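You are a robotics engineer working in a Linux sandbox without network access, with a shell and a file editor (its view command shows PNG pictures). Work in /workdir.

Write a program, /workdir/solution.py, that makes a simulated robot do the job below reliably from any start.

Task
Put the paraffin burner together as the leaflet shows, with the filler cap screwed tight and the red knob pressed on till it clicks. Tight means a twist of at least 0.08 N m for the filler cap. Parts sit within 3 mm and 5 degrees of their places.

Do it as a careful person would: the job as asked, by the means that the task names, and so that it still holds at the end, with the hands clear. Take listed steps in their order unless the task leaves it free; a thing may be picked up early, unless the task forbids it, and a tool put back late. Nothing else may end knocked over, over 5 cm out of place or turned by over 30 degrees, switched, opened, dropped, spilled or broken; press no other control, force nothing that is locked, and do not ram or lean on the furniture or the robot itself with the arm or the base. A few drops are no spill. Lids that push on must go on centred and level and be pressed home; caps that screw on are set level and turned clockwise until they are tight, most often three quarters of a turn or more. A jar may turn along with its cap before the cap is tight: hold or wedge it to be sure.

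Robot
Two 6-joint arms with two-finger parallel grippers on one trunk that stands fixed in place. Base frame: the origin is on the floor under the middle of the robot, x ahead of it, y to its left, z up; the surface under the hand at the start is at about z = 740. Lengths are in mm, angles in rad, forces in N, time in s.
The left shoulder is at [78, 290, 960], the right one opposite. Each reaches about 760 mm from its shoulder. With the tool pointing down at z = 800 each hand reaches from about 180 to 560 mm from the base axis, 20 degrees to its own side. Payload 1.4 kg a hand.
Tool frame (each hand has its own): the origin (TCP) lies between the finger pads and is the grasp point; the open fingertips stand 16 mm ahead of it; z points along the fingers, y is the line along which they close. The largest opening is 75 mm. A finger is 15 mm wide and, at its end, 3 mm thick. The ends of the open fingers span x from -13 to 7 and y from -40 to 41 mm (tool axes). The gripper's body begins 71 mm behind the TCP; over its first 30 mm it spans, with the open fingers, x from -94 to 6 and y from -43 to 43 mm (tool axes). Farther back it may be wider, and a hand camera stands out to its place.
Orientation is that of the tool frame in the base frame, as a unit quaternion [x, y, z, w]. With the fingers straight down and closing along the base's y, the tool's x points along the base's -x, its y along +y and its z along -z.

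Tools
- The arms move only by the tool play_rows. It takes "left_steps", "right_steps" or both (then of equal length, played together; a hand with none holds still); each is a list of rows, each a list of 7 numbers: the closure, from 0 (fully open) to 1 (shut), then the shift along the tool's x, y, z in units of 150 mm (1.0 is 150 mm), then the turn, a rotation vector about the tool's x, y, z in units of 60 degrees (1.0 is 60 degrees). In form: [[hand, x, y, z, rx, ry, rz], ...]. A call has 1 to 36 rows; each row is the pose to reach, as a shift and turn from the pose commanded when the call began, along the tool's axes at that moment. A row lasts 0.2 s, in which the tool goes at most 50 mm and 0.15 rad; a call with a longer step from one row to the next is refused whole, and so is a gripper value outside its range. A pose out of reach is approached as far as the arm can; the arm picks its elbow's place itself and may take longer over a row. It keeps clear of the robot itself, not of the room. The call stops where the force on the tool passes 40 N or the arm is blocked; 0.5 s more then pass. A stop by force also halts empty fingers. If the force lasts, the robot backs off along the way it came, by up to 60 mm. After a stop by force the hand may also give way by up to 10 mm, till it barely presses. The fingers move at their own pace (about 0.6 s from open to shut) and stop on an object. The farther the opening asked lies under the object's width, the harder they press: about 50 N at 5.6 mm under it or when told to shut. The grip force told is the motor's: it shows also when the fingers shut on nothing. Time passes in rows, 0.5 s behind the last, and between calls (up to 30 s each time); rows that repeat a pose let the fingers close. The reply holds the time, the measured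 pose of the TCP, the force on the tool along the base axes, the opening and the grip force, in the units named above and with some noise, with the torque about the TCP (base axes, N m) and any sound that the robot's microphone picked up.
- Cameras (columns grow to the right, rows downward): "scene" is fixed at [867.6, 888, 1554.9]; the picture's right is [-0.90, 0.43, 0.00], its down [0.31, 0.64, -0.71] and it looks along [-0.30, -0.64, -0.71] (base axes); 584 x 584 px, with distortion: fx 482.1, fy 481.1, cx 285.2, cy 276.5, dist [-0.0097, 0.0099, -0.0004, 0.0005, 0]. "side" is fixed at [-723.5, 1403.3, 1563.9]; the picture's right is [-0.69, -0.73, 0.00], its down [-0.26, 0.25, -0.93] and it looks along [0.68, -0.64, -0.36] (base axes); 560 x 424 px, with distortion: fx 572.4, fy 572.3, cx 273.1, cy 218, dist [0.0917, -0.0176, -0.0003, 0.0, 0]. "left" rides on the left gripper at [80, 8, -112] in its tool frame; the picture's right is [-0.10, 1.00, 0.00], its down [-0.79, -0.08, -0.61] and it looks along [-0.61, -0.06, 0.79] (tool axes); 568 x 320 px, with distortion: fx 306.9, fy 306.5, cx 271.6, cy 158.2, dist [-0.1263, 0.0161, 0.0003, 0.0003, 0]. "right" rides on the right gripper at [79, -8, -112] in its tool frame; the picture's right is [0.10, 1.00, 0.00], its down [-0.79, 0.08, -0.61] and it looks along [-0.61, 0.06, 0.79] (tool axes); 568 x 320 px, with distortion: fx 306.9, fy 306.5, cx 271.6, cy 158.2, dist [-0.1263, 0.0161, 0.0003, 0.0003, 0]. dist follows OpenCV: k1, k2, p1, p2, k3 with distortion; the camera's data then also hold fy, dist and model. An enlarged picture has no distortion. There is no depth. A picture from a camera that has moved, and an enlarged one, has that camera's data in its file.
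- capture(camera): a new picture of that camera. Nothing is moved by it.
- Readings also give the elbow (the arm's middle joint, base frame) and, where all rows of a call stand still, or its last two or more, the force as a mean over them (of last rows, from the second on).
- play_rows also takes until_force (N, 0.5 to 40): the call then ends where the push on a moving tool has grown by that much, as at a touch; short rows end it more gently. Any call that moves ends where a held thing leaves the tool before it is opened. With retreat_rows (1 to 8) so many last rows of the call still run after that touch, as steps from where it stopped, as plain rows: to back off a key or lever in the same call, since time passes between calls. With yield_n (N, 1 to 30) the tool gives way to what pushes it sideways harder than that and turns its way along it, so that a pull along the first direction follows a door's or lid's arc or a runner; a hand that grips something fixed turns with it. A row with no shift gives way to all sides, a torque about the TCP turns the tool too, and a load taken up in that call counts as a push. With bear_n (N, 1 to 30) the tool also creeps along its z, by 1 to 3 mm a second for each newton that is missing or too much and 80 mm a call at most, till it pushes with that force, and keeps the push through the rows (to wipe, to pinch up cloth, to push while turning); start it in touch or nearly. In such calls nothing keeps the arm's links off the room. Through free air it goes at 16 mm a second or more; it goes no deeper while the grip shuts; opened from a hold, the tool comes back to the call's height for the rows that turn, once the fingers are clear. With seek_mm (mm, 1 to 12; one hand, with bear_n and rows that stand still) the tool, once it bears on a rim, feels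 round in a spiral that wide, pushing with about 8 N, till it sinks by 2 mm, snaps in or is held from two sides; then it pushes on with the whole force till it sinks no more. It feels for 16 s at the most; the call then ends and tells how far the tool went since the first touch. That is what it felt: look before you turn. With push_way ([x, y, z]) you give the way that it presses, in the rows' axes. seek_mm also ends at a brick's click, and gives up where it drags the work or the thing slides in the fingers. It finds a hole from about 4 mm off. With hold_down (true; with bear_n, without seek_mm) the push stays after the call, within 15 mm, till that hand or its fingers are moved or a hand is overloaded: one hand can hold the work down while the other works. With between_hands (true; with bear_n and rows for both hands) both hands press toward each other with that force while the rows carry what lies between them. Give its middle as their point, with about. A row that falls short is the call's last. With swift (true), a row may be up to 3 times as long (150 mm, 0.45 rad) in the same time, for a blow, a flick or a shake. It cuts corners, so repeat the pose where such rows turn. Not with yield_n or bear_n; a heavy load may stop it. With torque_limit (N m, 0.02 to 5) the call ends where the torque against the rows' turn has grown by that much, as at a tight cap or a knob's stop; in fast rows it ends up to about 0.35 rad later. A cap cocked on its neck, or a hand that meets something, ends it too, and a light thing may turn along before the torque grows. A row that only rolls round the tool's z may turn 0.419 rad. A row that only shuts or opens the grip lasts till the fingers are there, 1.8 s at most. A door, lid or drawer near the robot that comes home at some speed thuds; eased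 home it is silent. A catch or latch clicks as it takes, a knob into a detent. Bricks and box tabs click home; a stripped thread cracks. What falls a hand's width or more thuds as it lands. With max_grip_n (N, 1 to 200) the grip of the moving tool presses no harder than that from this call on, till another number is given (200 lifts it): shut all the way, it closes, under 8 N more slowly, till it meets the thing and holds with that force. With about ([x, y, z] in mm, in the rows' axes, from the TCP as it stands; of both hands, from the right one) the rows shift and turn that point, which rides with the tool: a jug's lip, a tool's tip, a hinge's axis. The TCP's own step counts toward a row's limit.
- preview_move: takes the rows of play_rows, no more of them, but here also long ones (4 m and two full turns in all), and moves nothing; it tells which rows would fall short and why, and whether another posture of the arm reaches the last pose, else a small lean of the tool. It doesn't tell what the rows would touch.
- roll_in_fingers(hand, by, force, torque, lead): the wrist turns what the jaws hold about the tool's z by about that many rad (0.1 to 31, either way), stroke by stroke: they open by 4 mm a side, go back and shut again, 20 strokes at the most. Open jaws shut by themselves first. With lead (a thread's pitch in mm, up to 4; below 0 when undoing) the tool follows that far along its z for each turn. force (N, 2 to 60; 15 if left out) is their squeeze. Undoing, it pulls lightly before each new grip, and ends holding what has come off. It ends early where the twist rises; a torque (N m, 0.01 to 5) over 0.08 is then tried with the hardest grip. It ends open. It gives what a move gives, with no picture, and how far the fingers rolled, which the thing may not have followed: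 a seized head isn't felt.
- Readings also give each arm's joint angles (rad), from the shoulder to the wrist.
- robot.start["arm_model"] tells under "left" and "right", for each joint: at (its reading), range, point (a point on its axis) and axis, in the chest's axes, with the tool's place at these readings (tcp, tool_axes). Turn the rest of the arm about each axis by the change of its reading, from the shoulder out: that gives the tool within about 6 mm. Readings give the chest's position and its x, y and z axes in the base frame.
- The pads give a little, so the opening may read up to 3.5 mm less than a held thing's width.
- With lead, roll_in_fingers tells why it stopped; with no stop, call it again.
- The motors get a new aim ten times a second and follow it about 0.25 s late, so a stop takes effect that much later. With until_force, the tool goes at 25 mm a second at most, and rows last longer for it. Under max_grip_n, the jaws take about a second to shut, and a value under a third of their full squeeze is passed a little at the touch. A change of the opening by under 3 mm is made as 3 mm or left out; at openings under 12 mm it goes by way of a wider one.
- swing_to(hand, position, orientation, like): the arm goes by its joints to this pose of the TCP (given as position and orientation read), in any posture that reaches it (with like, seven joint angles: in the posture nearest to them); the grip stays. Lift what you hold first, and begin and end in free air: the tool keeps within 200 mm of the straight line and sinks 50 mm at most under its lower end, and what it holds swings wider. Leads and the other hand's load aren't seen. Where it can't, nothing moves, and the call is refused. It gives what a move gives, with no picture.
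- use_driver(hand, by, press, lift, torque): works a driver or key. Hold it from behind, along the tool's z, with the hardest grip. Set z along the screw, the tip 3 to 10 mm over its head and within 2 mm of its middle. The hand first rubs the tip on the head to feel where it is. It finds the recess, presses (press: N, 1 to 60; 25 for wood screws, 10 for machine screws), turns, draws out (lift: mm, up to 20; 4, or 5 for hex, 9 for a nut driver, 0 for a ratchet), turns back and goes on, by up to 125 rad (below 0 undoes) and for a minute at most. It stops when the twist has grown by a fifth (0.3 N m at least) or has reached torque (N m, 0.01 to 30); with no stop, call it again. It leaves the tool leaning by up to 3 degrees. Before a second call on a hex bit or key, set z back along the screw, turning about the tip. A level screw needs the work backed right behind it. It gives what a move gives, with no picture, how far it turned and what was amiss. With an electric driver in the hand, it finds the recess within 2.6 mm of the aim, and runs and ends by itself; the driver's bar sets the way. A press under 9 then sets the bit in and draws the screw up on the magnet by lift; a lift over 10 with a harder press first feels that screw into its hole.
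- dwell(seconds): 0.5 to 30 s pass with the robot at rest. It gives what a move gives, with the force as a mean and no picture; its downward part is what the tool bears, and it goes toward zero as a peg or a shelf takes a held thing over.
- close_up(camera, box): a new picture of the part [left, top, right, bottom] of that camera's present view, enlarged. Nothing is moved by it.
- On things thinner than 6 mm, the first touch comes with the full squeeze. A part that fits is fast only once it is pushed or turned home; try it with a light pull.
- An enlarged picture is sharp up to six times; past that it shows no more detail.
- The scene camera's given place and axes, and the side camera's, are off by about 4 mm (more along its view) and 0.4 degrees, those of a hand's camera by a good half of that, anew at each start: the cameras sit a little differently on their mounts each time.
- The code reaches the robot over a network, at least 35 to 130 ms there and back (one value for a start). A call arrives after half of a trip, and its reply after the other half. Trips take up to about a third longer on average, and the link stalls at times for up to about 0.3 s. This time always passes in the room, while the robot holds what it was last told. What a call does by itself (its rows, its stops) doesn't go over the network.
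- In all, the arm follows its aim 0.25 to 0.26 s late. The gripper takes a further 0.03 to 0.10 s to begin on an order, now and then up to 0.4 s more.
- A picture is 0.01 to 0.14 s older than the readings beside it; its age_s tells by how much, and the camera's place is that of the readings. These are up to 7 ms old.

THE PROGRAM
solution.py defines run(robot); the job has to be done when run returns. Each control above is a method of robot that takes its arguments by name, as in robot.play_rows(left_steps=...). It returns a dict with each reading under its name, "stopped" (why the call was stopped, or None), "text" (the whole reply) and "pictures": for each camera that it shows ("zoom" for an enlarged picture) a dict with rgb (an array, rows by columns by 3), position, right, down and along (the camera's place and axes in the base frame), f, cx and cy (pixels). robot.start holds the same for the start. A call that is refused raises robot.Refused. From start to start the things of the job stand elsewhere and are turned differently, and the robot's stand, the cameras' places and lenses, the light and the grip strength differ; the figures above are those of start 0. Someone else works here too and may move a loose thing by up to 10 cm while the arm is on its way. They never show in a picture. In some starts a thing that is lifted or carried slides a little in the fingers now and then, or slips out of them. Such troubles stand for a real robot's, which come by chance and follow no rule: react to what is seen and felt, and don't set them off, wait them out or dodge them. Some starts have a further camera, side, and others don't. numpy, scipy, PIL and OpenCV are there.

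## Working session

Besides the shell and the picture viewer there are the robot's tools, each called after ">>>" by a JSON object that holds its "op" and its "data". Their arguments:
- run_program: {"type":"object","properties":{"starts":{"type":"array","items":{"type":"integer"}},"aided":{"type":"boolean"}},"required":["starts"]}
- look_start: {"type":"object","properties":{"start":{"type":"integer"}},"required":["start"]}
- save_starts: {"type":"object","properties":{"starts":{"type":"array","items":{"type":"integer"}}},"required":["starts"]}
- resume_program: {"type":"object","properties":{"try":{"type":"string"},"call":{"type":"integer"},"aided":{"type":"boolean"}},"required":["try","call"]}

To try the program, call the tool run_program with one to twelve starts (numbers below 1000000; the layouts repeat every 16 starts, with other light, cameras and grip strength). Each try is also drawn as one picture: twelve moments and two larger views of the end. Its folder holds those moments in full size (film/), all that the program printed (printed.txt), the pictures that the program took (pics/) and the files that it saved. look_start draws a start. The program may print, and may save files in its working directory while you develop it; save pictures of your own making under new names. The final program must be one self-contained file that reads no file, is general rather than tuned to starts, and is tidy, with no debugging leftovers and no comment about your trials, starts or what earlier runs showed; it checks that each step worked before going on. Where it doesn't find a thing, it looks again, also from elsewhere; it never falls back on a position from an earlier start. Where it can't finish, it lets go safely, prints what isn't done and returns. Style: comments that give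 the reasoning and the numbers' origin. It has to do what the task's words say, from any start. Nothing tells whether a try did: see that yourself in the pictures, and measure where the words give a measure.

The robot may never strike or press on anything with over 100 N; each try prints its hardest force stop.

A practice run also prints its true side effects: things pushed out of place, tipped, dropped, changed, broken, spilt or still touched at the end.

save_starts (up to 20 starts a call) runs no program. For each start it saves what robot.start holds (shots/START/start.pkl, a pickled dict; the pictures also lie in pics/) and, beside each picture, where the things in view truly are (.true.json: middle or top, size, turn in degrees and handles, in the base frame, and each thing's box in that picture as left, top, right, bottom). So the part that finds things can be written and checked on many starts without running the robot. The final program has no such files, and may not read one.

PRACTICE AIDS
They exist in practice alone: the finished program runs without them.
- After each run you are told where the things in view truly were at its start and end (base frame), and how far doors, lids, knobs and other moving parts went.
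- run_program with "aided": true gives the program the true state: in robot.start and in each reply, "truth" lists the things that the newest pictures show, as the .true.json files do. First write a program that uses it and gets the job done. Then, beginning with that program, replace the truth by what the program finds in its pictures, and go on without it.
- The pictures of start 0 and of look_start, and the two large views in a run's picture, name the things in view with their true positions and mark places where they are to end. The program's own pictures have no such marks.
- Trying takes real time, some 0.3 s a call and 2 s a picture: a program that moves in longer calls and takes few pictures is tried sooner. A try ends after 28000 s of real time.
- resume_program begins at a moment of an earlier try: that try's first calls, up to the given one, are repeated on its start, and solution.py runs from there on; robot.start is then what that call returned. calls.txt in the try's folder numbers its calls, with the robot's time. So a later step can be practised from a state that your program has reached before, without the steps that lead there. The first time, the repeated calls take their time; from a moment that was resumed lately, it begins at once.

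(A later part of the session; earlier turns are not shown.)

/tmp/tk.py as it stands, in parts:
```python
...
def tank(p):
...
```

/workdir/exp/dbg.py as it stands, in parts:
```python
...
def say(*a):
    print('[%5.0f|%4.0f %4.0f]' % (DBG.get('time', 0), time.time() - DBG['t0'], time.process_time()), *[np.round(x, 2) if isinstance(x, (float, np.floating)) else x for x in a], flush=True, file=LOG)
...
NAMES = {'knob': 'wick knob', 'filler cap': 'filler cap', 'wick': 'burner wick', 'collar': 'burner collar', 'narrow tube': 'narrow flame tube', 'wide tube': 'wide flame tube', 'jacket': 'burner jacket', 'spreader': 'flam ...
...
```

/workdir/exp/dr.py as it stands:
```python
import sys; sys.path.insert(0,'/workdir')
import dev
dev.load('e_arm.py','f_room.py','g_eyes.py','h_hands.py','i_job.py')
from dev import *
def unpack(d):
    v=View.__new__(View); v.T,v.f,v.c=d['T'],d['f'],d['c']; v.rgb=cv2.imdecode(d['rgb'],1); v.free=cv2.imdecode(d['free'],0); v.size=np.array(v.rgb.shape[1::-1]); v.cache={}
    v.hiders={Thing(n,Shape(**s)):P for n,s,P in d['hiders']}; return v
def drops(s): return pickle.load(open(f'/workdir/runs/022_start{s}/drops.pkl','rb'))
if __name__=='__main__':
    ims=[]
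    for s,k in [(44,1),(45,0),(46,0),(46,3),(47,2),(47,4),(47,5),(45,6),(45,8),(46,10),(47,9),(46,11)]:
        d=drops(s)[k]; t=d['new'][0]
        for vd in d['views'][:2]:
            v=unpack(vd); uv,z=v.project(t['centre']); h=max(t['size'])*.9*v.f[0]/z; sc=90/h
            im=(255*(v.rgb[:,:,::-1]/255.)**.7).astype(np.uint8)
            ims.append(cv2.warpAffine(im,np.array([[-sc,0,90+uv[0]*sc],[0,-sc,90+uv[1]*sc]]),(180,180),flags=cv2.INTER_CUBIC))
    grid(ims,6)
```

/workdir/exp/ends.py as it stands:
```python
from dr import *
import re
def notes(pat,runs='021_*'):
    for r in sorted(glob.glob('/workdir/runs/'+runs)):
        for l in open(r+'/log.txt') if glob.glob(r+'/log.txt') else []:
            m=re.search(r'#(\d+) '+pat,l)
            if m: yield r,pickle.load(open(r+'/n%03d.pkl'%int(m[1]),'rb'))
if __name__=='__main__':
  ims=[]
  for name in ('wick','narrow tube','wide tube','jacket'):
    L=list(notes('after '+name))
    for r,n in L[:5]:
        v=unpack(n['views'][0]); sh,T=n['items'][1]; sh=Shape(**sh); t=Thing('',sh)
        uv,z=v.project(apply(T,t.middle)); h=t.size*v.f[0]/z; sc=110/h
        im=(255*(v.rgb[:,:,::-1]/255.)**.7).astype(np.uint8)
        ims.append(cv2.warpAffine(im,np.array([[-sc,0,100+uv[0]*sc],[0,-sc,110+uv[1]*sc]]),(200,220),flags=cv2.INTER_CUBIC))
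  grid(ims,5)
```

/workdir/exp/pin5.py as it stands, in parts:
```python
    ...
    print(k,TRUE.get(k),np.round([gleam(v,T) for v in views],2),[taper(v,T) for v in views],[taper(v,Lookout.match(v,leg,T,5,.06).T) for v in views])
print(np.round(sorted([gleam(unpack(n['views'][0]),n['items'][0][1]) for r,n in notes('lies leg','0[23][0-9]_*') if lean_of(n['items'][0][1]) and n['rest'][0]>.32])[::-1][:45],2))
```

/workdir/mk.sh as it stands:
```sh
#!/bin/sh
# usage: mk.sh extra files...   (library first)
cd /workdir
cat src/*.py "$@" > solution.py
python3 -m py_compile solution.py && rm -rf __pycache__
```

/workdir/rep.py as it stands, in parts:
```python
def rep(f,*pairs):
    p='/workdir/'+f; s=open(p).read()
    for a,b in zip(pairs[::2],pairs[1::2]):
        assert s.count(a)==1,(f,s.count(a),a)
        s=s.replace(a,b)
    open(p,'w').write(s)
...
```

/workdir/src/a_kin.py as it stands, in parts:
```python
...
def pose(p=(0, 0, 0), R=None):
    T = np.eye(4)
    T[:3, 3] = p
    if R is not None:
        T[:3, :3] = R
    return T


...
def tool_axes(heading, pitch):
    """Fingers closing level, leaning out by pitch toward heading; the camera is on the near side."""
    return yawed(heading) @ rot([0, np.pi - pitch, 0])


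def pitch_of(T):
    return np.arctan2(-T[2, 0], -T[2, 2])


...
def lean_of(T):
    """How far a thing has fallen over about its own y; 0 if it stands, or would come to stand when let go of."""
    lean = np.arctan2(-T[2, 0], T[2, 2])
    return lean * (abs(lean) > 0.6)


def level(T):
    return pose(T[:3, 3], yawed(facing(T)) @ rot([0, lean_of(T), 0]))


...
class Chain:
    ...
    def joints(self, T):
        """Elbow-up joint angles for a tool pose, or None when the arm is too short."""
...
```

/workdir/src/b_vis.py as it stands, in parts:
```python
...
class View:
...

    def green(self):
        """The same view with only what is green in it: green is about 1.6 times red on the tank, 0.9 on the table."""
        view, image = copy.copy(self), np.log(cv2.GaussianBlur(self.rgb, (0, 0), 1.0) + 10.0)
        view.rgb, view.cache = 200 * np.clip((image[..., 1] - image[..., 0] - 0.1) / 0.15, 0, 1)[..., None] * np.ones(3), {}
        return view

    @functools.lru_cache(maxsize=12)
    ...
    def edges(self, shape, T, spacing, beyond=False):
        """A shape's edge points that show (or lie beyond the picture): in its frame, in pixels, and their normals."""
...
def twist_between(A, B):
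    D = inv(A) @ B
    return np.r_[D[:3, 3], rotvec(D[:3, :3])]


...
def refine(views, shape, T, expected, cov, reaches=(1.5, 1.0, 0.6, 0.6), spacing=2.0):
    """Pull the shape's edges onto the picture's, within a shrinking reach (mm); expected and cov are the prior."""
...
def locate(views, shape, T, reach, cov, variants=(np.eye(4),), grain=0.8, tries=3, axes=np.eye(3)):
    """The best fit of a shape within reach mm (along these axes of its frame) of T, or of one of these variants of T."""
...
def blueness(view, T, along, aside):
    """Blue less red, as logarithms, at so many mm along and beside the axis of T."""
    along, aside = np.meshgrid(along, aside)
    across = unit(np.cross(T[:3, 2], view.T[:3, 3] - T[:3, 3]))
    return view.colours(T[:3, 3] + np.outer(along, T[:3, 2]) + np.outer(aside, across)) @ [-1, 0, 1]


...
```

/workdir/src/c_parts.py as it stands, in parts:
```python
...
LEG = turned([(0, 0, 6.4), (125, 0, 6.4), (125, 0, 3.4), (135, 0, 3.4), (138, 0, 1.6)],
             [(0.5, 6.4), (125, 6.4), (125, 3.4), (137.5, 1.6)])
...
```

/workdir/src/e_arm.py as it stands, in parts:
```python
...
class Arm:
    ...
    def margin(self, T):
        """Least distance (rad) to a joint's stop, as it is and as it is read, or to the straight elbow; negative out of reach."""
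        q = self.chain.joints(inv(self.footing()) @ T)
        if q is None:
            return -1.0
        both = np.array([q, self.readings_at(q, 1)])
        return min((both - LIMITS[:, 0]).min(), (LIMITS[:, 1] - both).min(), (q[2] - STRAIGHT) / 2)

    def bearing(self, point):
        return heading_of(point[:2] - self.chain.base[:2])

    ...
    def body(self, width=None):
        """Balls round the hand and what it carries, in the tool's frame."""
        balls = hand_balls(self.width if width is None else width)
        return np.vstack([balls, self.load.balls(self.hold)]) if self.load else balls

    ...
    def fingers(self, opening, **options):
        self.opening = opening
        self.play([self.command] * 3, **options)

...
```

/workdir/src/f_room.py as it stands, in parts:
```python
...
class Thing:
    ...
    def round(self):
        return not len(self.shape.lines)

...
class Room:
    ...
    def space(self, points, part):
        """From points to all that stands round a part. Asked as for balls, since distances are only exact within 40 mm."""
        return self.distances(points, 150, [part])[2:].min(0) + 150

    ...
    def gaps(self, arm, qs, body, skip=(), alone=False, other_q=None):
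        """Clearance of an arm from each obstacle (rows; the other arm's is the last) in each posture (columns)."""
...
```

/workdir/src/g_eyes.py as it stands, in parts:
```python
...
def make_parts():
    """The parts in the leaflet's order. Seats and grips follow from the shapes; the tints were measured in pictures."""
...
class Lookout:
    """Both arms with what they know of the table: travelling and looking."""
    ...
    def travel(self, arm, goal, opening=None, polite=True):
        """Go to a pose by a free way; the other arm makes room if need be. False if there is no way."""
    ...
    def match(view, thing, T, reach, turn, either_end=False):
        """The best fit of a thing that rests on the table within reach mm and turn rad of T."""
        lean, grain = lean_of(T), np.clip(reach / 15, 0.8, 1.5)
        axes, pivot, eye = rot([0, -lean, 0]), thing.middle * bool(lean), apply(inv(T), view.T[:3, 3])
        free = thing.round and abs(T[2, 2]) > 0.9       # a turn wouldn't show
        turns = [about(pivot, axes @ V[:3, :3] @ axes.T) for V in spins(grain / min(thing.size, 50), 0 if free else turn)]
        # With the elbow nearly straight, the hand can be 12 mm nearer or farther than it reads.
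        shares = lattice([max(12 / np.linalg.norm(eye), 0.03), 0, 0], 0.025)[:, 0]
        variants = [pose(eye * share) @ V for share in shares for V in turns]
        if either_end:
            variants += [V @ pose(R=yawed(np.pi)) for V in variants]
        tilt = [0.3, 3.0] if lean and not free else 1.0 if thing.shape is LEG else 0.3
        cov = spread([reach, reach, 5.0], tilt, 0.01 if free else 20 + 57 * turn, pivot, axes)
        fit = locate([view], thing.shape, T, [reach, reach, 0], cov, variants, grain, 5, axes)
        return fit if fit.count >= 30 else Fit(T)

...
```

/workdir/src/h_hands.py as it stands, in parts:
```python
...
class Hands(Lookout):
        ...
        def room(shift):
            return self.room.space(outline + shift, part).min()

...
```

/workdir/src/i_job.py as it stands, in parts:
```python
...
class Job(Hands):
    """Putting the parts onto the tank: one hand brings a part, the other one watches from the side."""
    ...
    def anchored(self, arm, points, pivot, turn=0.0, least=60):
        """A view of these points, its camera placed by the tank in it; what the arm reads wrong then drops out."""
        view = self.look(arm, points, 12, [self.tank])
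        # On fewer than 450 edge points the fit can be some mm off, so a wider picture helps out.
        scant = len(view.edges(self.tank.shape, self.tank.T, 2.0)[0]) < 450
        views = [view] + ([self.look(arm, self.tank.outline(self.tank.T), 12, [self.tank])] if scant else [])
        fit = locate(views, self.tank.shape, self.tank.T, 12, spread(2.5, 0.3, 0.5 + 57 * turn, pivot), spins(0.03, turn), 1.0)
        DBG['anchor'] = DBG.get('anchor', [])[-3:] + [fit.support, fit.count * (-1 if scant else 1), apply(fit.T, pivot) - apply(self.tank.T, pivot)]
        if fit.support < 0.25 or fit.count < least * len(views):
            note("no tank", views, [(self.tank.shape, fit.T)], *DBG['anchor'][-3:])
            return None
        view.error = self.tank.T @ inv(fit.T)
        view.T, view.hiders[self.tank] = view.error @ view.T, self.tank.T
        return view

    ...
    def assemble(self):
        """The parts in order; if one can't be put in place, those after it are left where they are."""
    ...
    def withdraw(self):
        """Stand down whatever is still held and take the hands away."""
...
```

View /workdir/v/a.png

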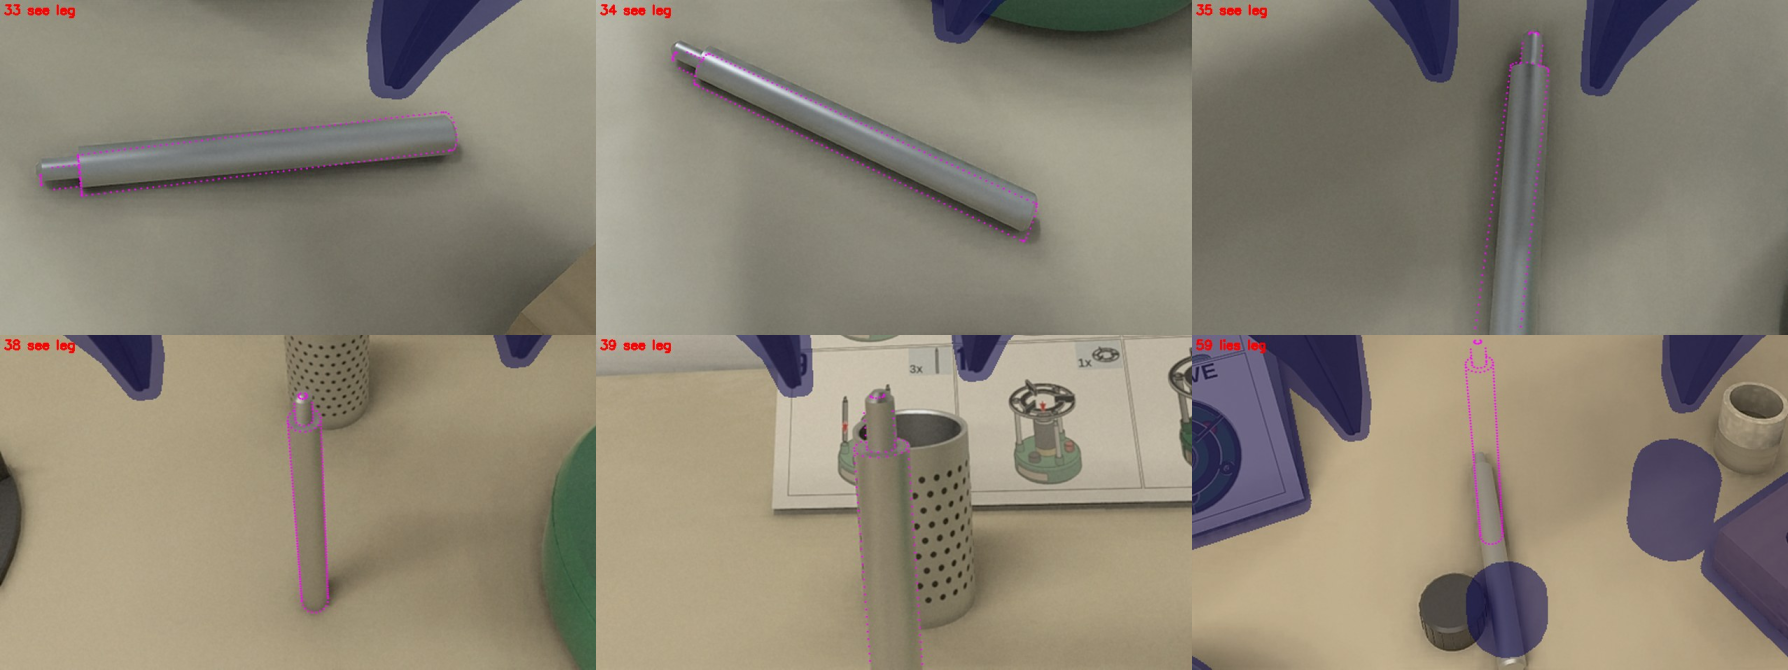

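```bash
cd /workdir/exp && cat > pin7.py <<'EOF'
from ends import *
leg=[p for p in make_parts() if p.name=='leg'][0]
def hued(self,channel,low,high):
    view, image = copy.copy(self), np.log(cv2.GaussianBlur(self.rgb, (0, 0), 1.0) + 10.0)
    view.rgb, view.cache = 200 * np.clip((image[..., channel] - image[..., 0] - low) / (high-low), 0, 1)[..., None] * np.ones(3), {}
    return view
ims=[]; rng=np.random.default_rng(0)
for r,n in notes('see leg','0[23][0-9]_*'):
    T=n['items'][0][1]
    if not lean_of(T): continue
    v=unpack(n['views'][0]); reach=n['rest'][-1]; T=level(T); turn=.3 if reach==20 else .06
    b=blueness(v,T,range(0,138,6),range(-30,31,6)); t=np.median(b) if len(b) else 0
    f=[Lookout.match(w,leg,T,reach,turn) for w in (v,hued(v,2,t+.03,t+.11),hued(v,2,t+.05,t+.2))]
    print(len(ims),r[-11:].replace('_start',':'),reach,np.round([x.support for x in f],2),[twist_between(f[0].T@pose(leg.grip),x.T@pose(leg.grip))[[1,2]].round(1).tolist() for x in f[1:]],flush=True)
    im=v.rgb[:,:,::-1].copy()
    for x,c in zip(f[:2],((255,0,255),(0,255,0))):
        for u,w in v.edges(LEG,x.T,2.)[1]: cv2.circle(im,(int(u*4),int(w*4)),3,c,-1,cv2.LINE_AA,2)
    cv2.putText(im,str(len(ims)),(5,20),0,.7,(0,0,255),2); ims.append((f[0].support,cv2.resize(im,(480,270),interpolation=cv2.INTER_AREA)))
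ims=[im for s,im in sorted(ims,key=lambda p:p[0])[:16]]
cv2.imwrite('/workdir/v/a.png',np.vstack([np.hstack(ims[k:k+4]) for k in range(0,len(ims),4)]))
EOF
python3 pin7.py
```

```text
0 024:58 20 [0.7  0.41 0.38] [[-2.4, -1.3], [-2.8, -1.4]]
1 024:58 10 [0.59 0.39 0.41] [[1.1, -1.6], [0.7, -2.0]]
2 024:58 5 [0.48 0.34 0.34] [[1.2, -0.3], [0.8, -0.8]]
3 024:59 20 [0.41 0.39 0.39] [[7.4, -3.3], [7.9, 3.3]]
4 024:59 10 [0.63 0.42 0.35] [[3.1, -4.5], [1.7, -3.9]]
5 024:59 5 [0.51 0.29 0.36] [[0.5, 0.1], [0.5, 0.1]]
6 024:59 5 [0.53 0.28 0.32] [[0.9, 0.1], [2.3, 0.1]]
7 024:59 20 [0.44 0.47 0.42] [[-4.1, 10.4], [-4.1, 10.5]]
8 024:59 10 [0.76 0.36 0.37] [[-1.4, -17.3], [1.8, -17.3]]
9 024:59 5 [0.73 0.26 0.3 ] [[0.9, 0.2], [-1.8, -0.1]]
10 024:59 5 [0.75 0.32 0.31] [[1.0, 0.9], [-2.0, 0.5]]
11 024:62 20 [0.34 0.38 0.39] [[-4.3, 0.1], [-4.4, -0.1]]
12 024:62 10 [0.41 0.27 0.29] [[1.5, 0.7], [1.0, -0.9]]
13 024:62 5 [0.66 0.19 0.21] [[-0.6, 4.5], [-1.4, 1.3]]
14 027:78 20 [0.39 0.32 0.31] [[-6.9, 12.6], [-4.0, 0.6]]
15 027:78 10 [0.54 0.52 0.24] [[1.6, 11.7], [2.4, -0.3]]
16 027:78 5 [0.62 0.28 0.28] [[-0.4, -1.7], [-1.0, -3.8]]
17 027:78 5 [0.4  0.22 0.25] [[1.8, -2.0], [0.9, -0.9]]
18 027:78 5 [0.71 0.21 0.18] [[0.2, 0.3], [1.2, -0.0]]
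19 027:79 20 [0.29 0.41 0.39] [[0.4, 0.3], [0.5, 0.1]]
20 027:79 20 [0.44 0.33 0.36] [[2.3, -0.6], [1.8, 1.4]]
21 027:79 10 [0.48 0.39 0.38] [[1.5, 0.3], [1.2, 0.3]]
22 027:79 5 [0.38 0.33 0.26] [[1.3, -0.9], [3.5, -1.3]]
23 027:79 5 [0.42 0.32 0.28] [[3.0, -1.7], [1.1, -1.9]]
24 027:79 5 [0.44 0.27 0.32] [[2.9, -2.2], [1.0, -2.8]]
25 031:11 20 [0.19 0.39 0.38] [[3.5, -15.9], [3.4, -16.1]]
26 031:11 20 [0.43 0.38 0.37] [[1.0, 0.1], [1.2, 0.2]]
27 031:11 10 [0.7  0.44 0.29] [[0.2, 4.2], [1.1, 1.8]]
28 031:11 20 [0.33 0.55 0.44] [[2.6, -2.3], [2.5, -5.6]]
29 031:11 10 [0.63 0.39 0.23] [[-0.2, -4.3], [-0.7, -8.1]]
30 031:11 5 [0.8  0.34 0.28] [[-0.2, -1.0], [-1.1, -1.5]]
31 031:28 20 [0.29 0.66 0.37] [[0.8, -3.5], [0.9, -5.9]]
32 031:28 20 [0.77 0.28 0.29] [[2.6, -4.2], [3.1, -3.6]]
33 031:28 10 [0.47 0.45 0.34] [[0.4, -20.9], [-0.5, -10.9]]
34 031:28 5 [0.51 0.51 0.41] [[2.0, 0.1], [-0.5, -0.8]]
```

View /workdir/v/a.png

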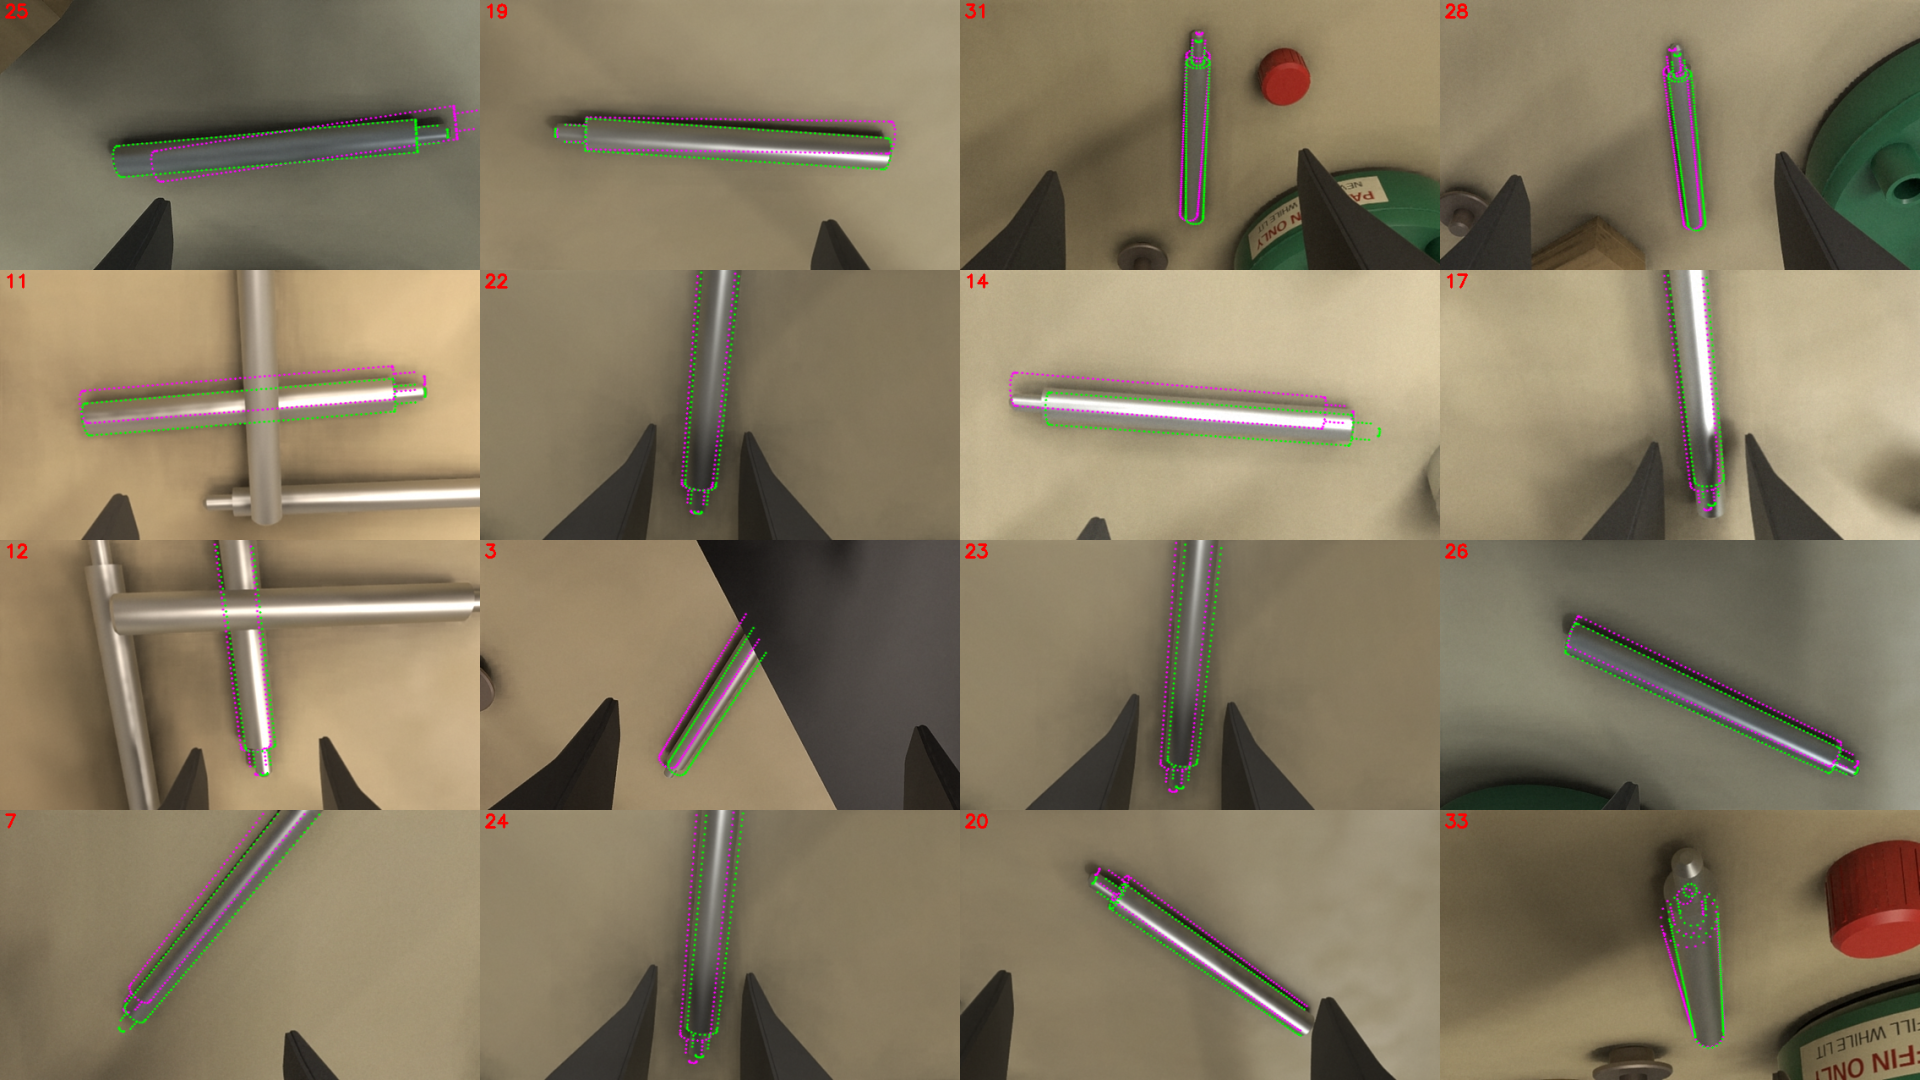

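```bash
cd /workdir && python3 - <<'EOF'
from rep import *
rep('src/b_vis.py','''    def green(self):
        """The same view with only what is green in it: green is about 1.6 times red on the tank, 0.9 on the table."""
        view, image = copy.copy(self), np.log(cv2.GaussianBlur(self.rgb, (0, 0), 1.0) + 10.0)
        view.rgb, view.cache = 200 * np.clip((image[..., 1] - image[..., 0] - 0.1) / 0.15, 0, 1)[..., None] * np.ones(3), {}
        return view
''','''    def hued(self, channel, low, high):
        """The same view without shadows: from black to white as the logarithm of a channel over red goes from low to high."""
        view, image = copy.copy(self), np.log(cv2.GaussianBlur(self.rgb, (0, 0), 1.0) + 10.0)
        view.rgb, view.cache = np.dstack([np.interp(image[..., channel] - image[..., 0], [low, high], [0, 200])] * 3), {}
        return view

    def green(self):
        """Only what is green: green is about 1.6 times red on the tank, 0.9 on the table."""
        return self.hued(1, 0.1, 0.25)
''')
rep('src/g_eyes.py','''        fit = locate([view], thing.shape, T, [reach, reach, 0], cov, variants, grain, 5, axes)
''','''        views = [view]
        if thing.shape is LEG and lean:       # its shadow has sharper edges than it has itself
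            table = np.median(np.r_[0, blueness(view, T, range(0, 138, 6), range(-30, 31, 6))])
            views.append(view.hued(2, table + 0.03, table + 0.11))
        fit = locate(views, thing.shape, T, [reach, reach, 0], cov, variants, grain, 5, axes)
''')
EOF
cd exp && cat > pin8.py <<'EOF'
from ends import *
import ends
leg=[p for p in make_parts() if p.name=='leg'][0]
G=Lookout.match.__globals__; loc=G['locate']
def plain(views,*a): return loc(views[:1],*a)
def two(views,shape,T,reach,cov,*a):
    f=loc(views[1:],shape,T,reach,cov,*a); return refine(views[:1],shape,f.T,f.T,cov,(2.5,1.5,1,.6,.6))
def both(views,shape,T,reach,cov,*a):
    f=loc(views,shape,T,reach,cov,*a); return refine(views[:1],shape,f.T,f.T,cov)
ims=[]; S=[]; rng=np.random.default_rng(0)
for r,n in notes('see leg','0[23][0-9]_*'):
    T=n['items'][0][1]
    if not lean_of(T): continue
    v=unpack(n['views'][0]); reach=n['rest'][-1]; T=level(T); turn=.3 if reach==20 else .06
    f=[]
    for g in (plain,loc,two,both): G['locate']=g; f.append(Lookout.match(v,leg,T,reach,turn))
    S.append([x.support for x in f])
    im=v.rgb[:,:,::-1].copy()
    for x,c in zip(f[1:3],((255,0,255),(0,255,0))):
        for u,w in v.edges(LEG,x.T,2.)[1]: cv2.circle(im,(int(u*4),int(w*4)),3,c,-1,cv2.LINE_AA,2)
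    cv2.putText(im,str(len(ims)),(5,20),0,.7,(0,0,255),2); ims.append((f[1].support+f[2].support,cv2.resize(im,(480,270),interpolation=cv2.INTER_AREA)))
print((100*np.array(S).T).astype(int)); print(np.mean(S,0),(np.array(S)<.32).sum(0))
ims=[im for s,im in sorted(ims,key=lambda p:p[0])[:12]]
cv2.imwrite('/workdir/v/a.png',np.vstack([np.hstack(ims[k:k+4]) for k in range(0,len(ims),4)]))
EOF
python3 pin8.py
```

```text
[[69 58 48 41 63 50 53 43 76 72 74 33 40 65 38 53 61 40 71 28 44 47 38 41 44 18 43 69 33 62 80 29 76 46 50]
 [54 50 44 49 47 31 31 61 39 39 40 37 31 26 36 40 32 36 38 51 49 39 38 37 39 47 56 49 57 46 54 56 56 39 42]
 [65 71 67 34 69 11 16 78 72 40 38 61 26 29 17 40 53 62 71 65 77 57 66 16 23 68 76 58 56 61 80 57 73 47 49]
 [74 71 67 84 74 41 37 76 75 74 76 64 55 68 54 40 63 68 71 70 78 58 66 65 64 73 78 71 63 62 80 61 76 50 50]]
[0.52 0.44 0.53 0.66] [3 4 7 0]
```

View /workdir/v/a.png

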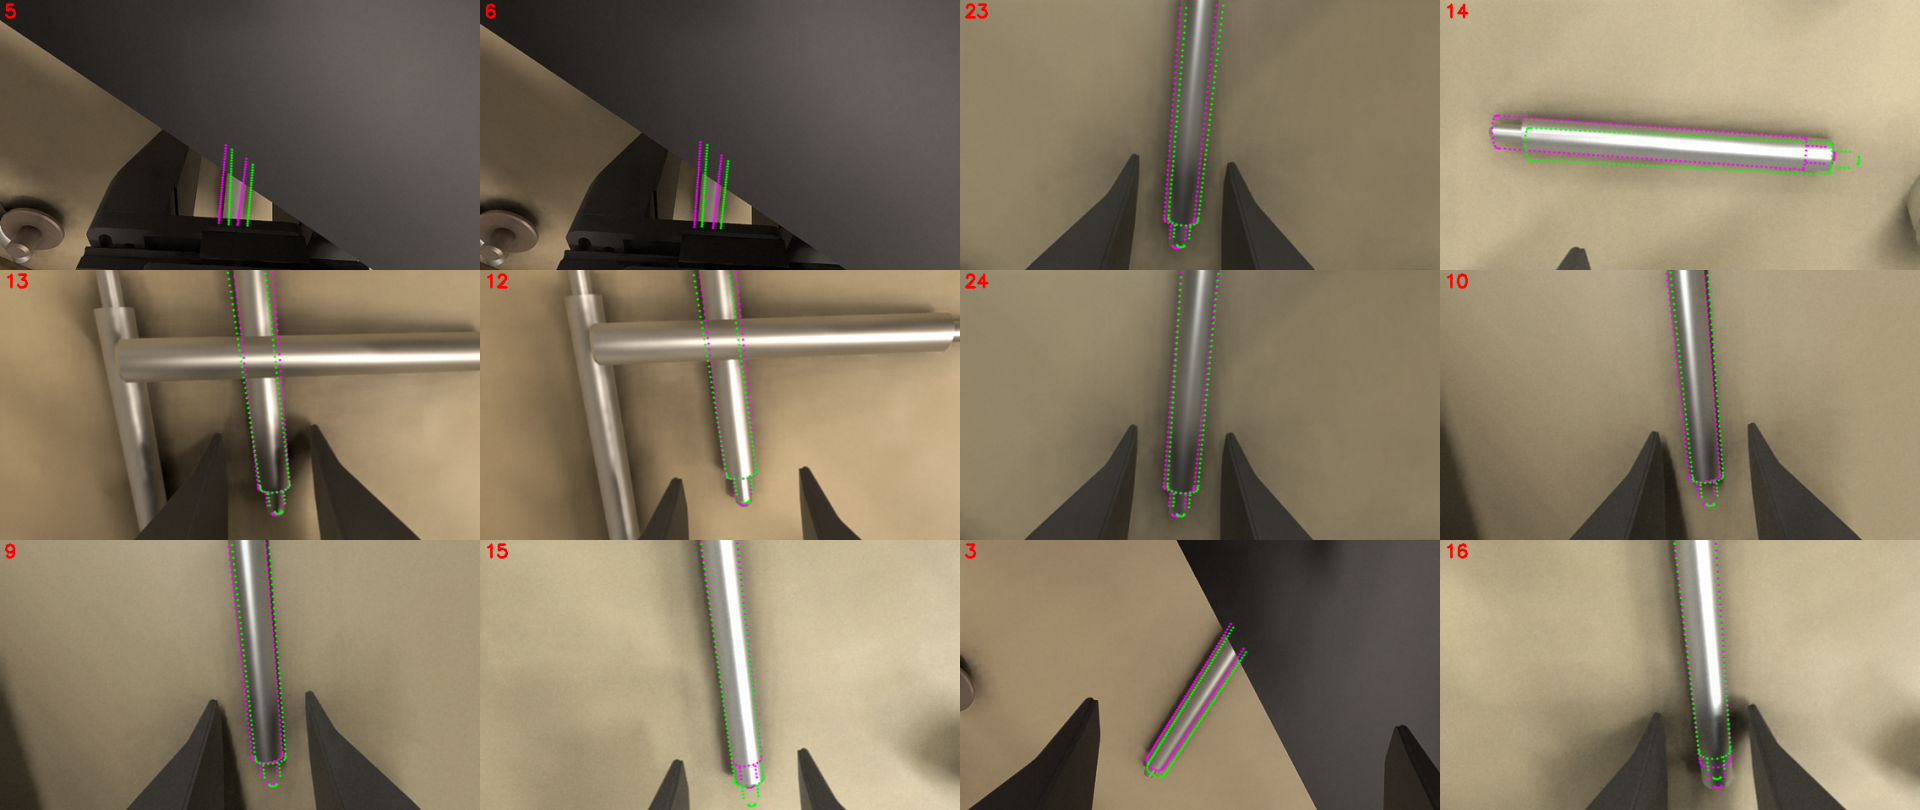

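```bash
cd /workdir && python3 - <<'EOF'
from rep import *
rep('src/g_eyes.py','''        if thing.shape is LEG and lean:       # its shadow has sharper edges than it has itself
''','''        if thing.shape is LEG and lean:       # its shadow has sharper edges than it has, so its colour guides the search
''','''        fit = locate(views, thing.shape, T, [reach, reach, 0], cov, variants, grain, 5, axes)
''','''        fit = locate(views, thing.shape, T, [reach, reach, 0], cov, variants, grain, 5, axes)
        if len(views) > 1:
            fit = refine([view], thing.shape, fit.T, fit.T, cov)
''')
EOF
cat > exp/e17.py <<'EOF'

# practice only: the whole job; two legs fall out of the fingers once on their way, and the ordinary loop has to cope
def run(robot):
    job = Job(robot); seed = int(robot.start['left_position'][0] * 10 + robot.start['left_position'][1] * 100); rng = np.random.default_rng(abs(seed))
    def tr(part): return [(t['centre'], t['tilt']) for t in robot.capture(camera='scene').get('truth', []) if t['name'] == NAMES[part.name] and t['centre'][2] not in (819, 864, 865)][:3]
    take, drop = job.take, [job.legs[k] for k in rng.permutation(3)[:2]]
    def taking(arm, part, hold):
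        take(arm, part, hold)
        if part in drop:
            drop.remove(part)
            for _ in range(30):
                u = rng.uniform(.2, .7); p = (1 - u) * arm.T[:3, 3] + u * job.tank.T[:3, 3] + rng.normal(0, 40, 3); p[2] = rng.uniform(900, 960)
                G = pose(p, tool_axes(arm.bearing(p) + rng.normal(0, .5), pitch_of(arm.T) + rng.choice([-.25, .25])))
                if job.room.space(np.array([[*p[:2], 760]]), part)[0] > 25 and arm.margin(G) > .03 and job.room.gaps(arm, [arm.joints(G)], arm.body(), alone=True).min() > 15 and job.travel(arm, G): break
            arm.fingers(part.opening); robot.dwell(seconds=2); arm.fingers(0)
            say('DROPPED', tr(part))
    job.take = taking
    job.assemble()
    job.withdraw()
    say('RESULT', [p.done for p in job.parts])
EOF
./mk.sh exp/dbg.py exp/e17.py
```

```text
(no output)
```

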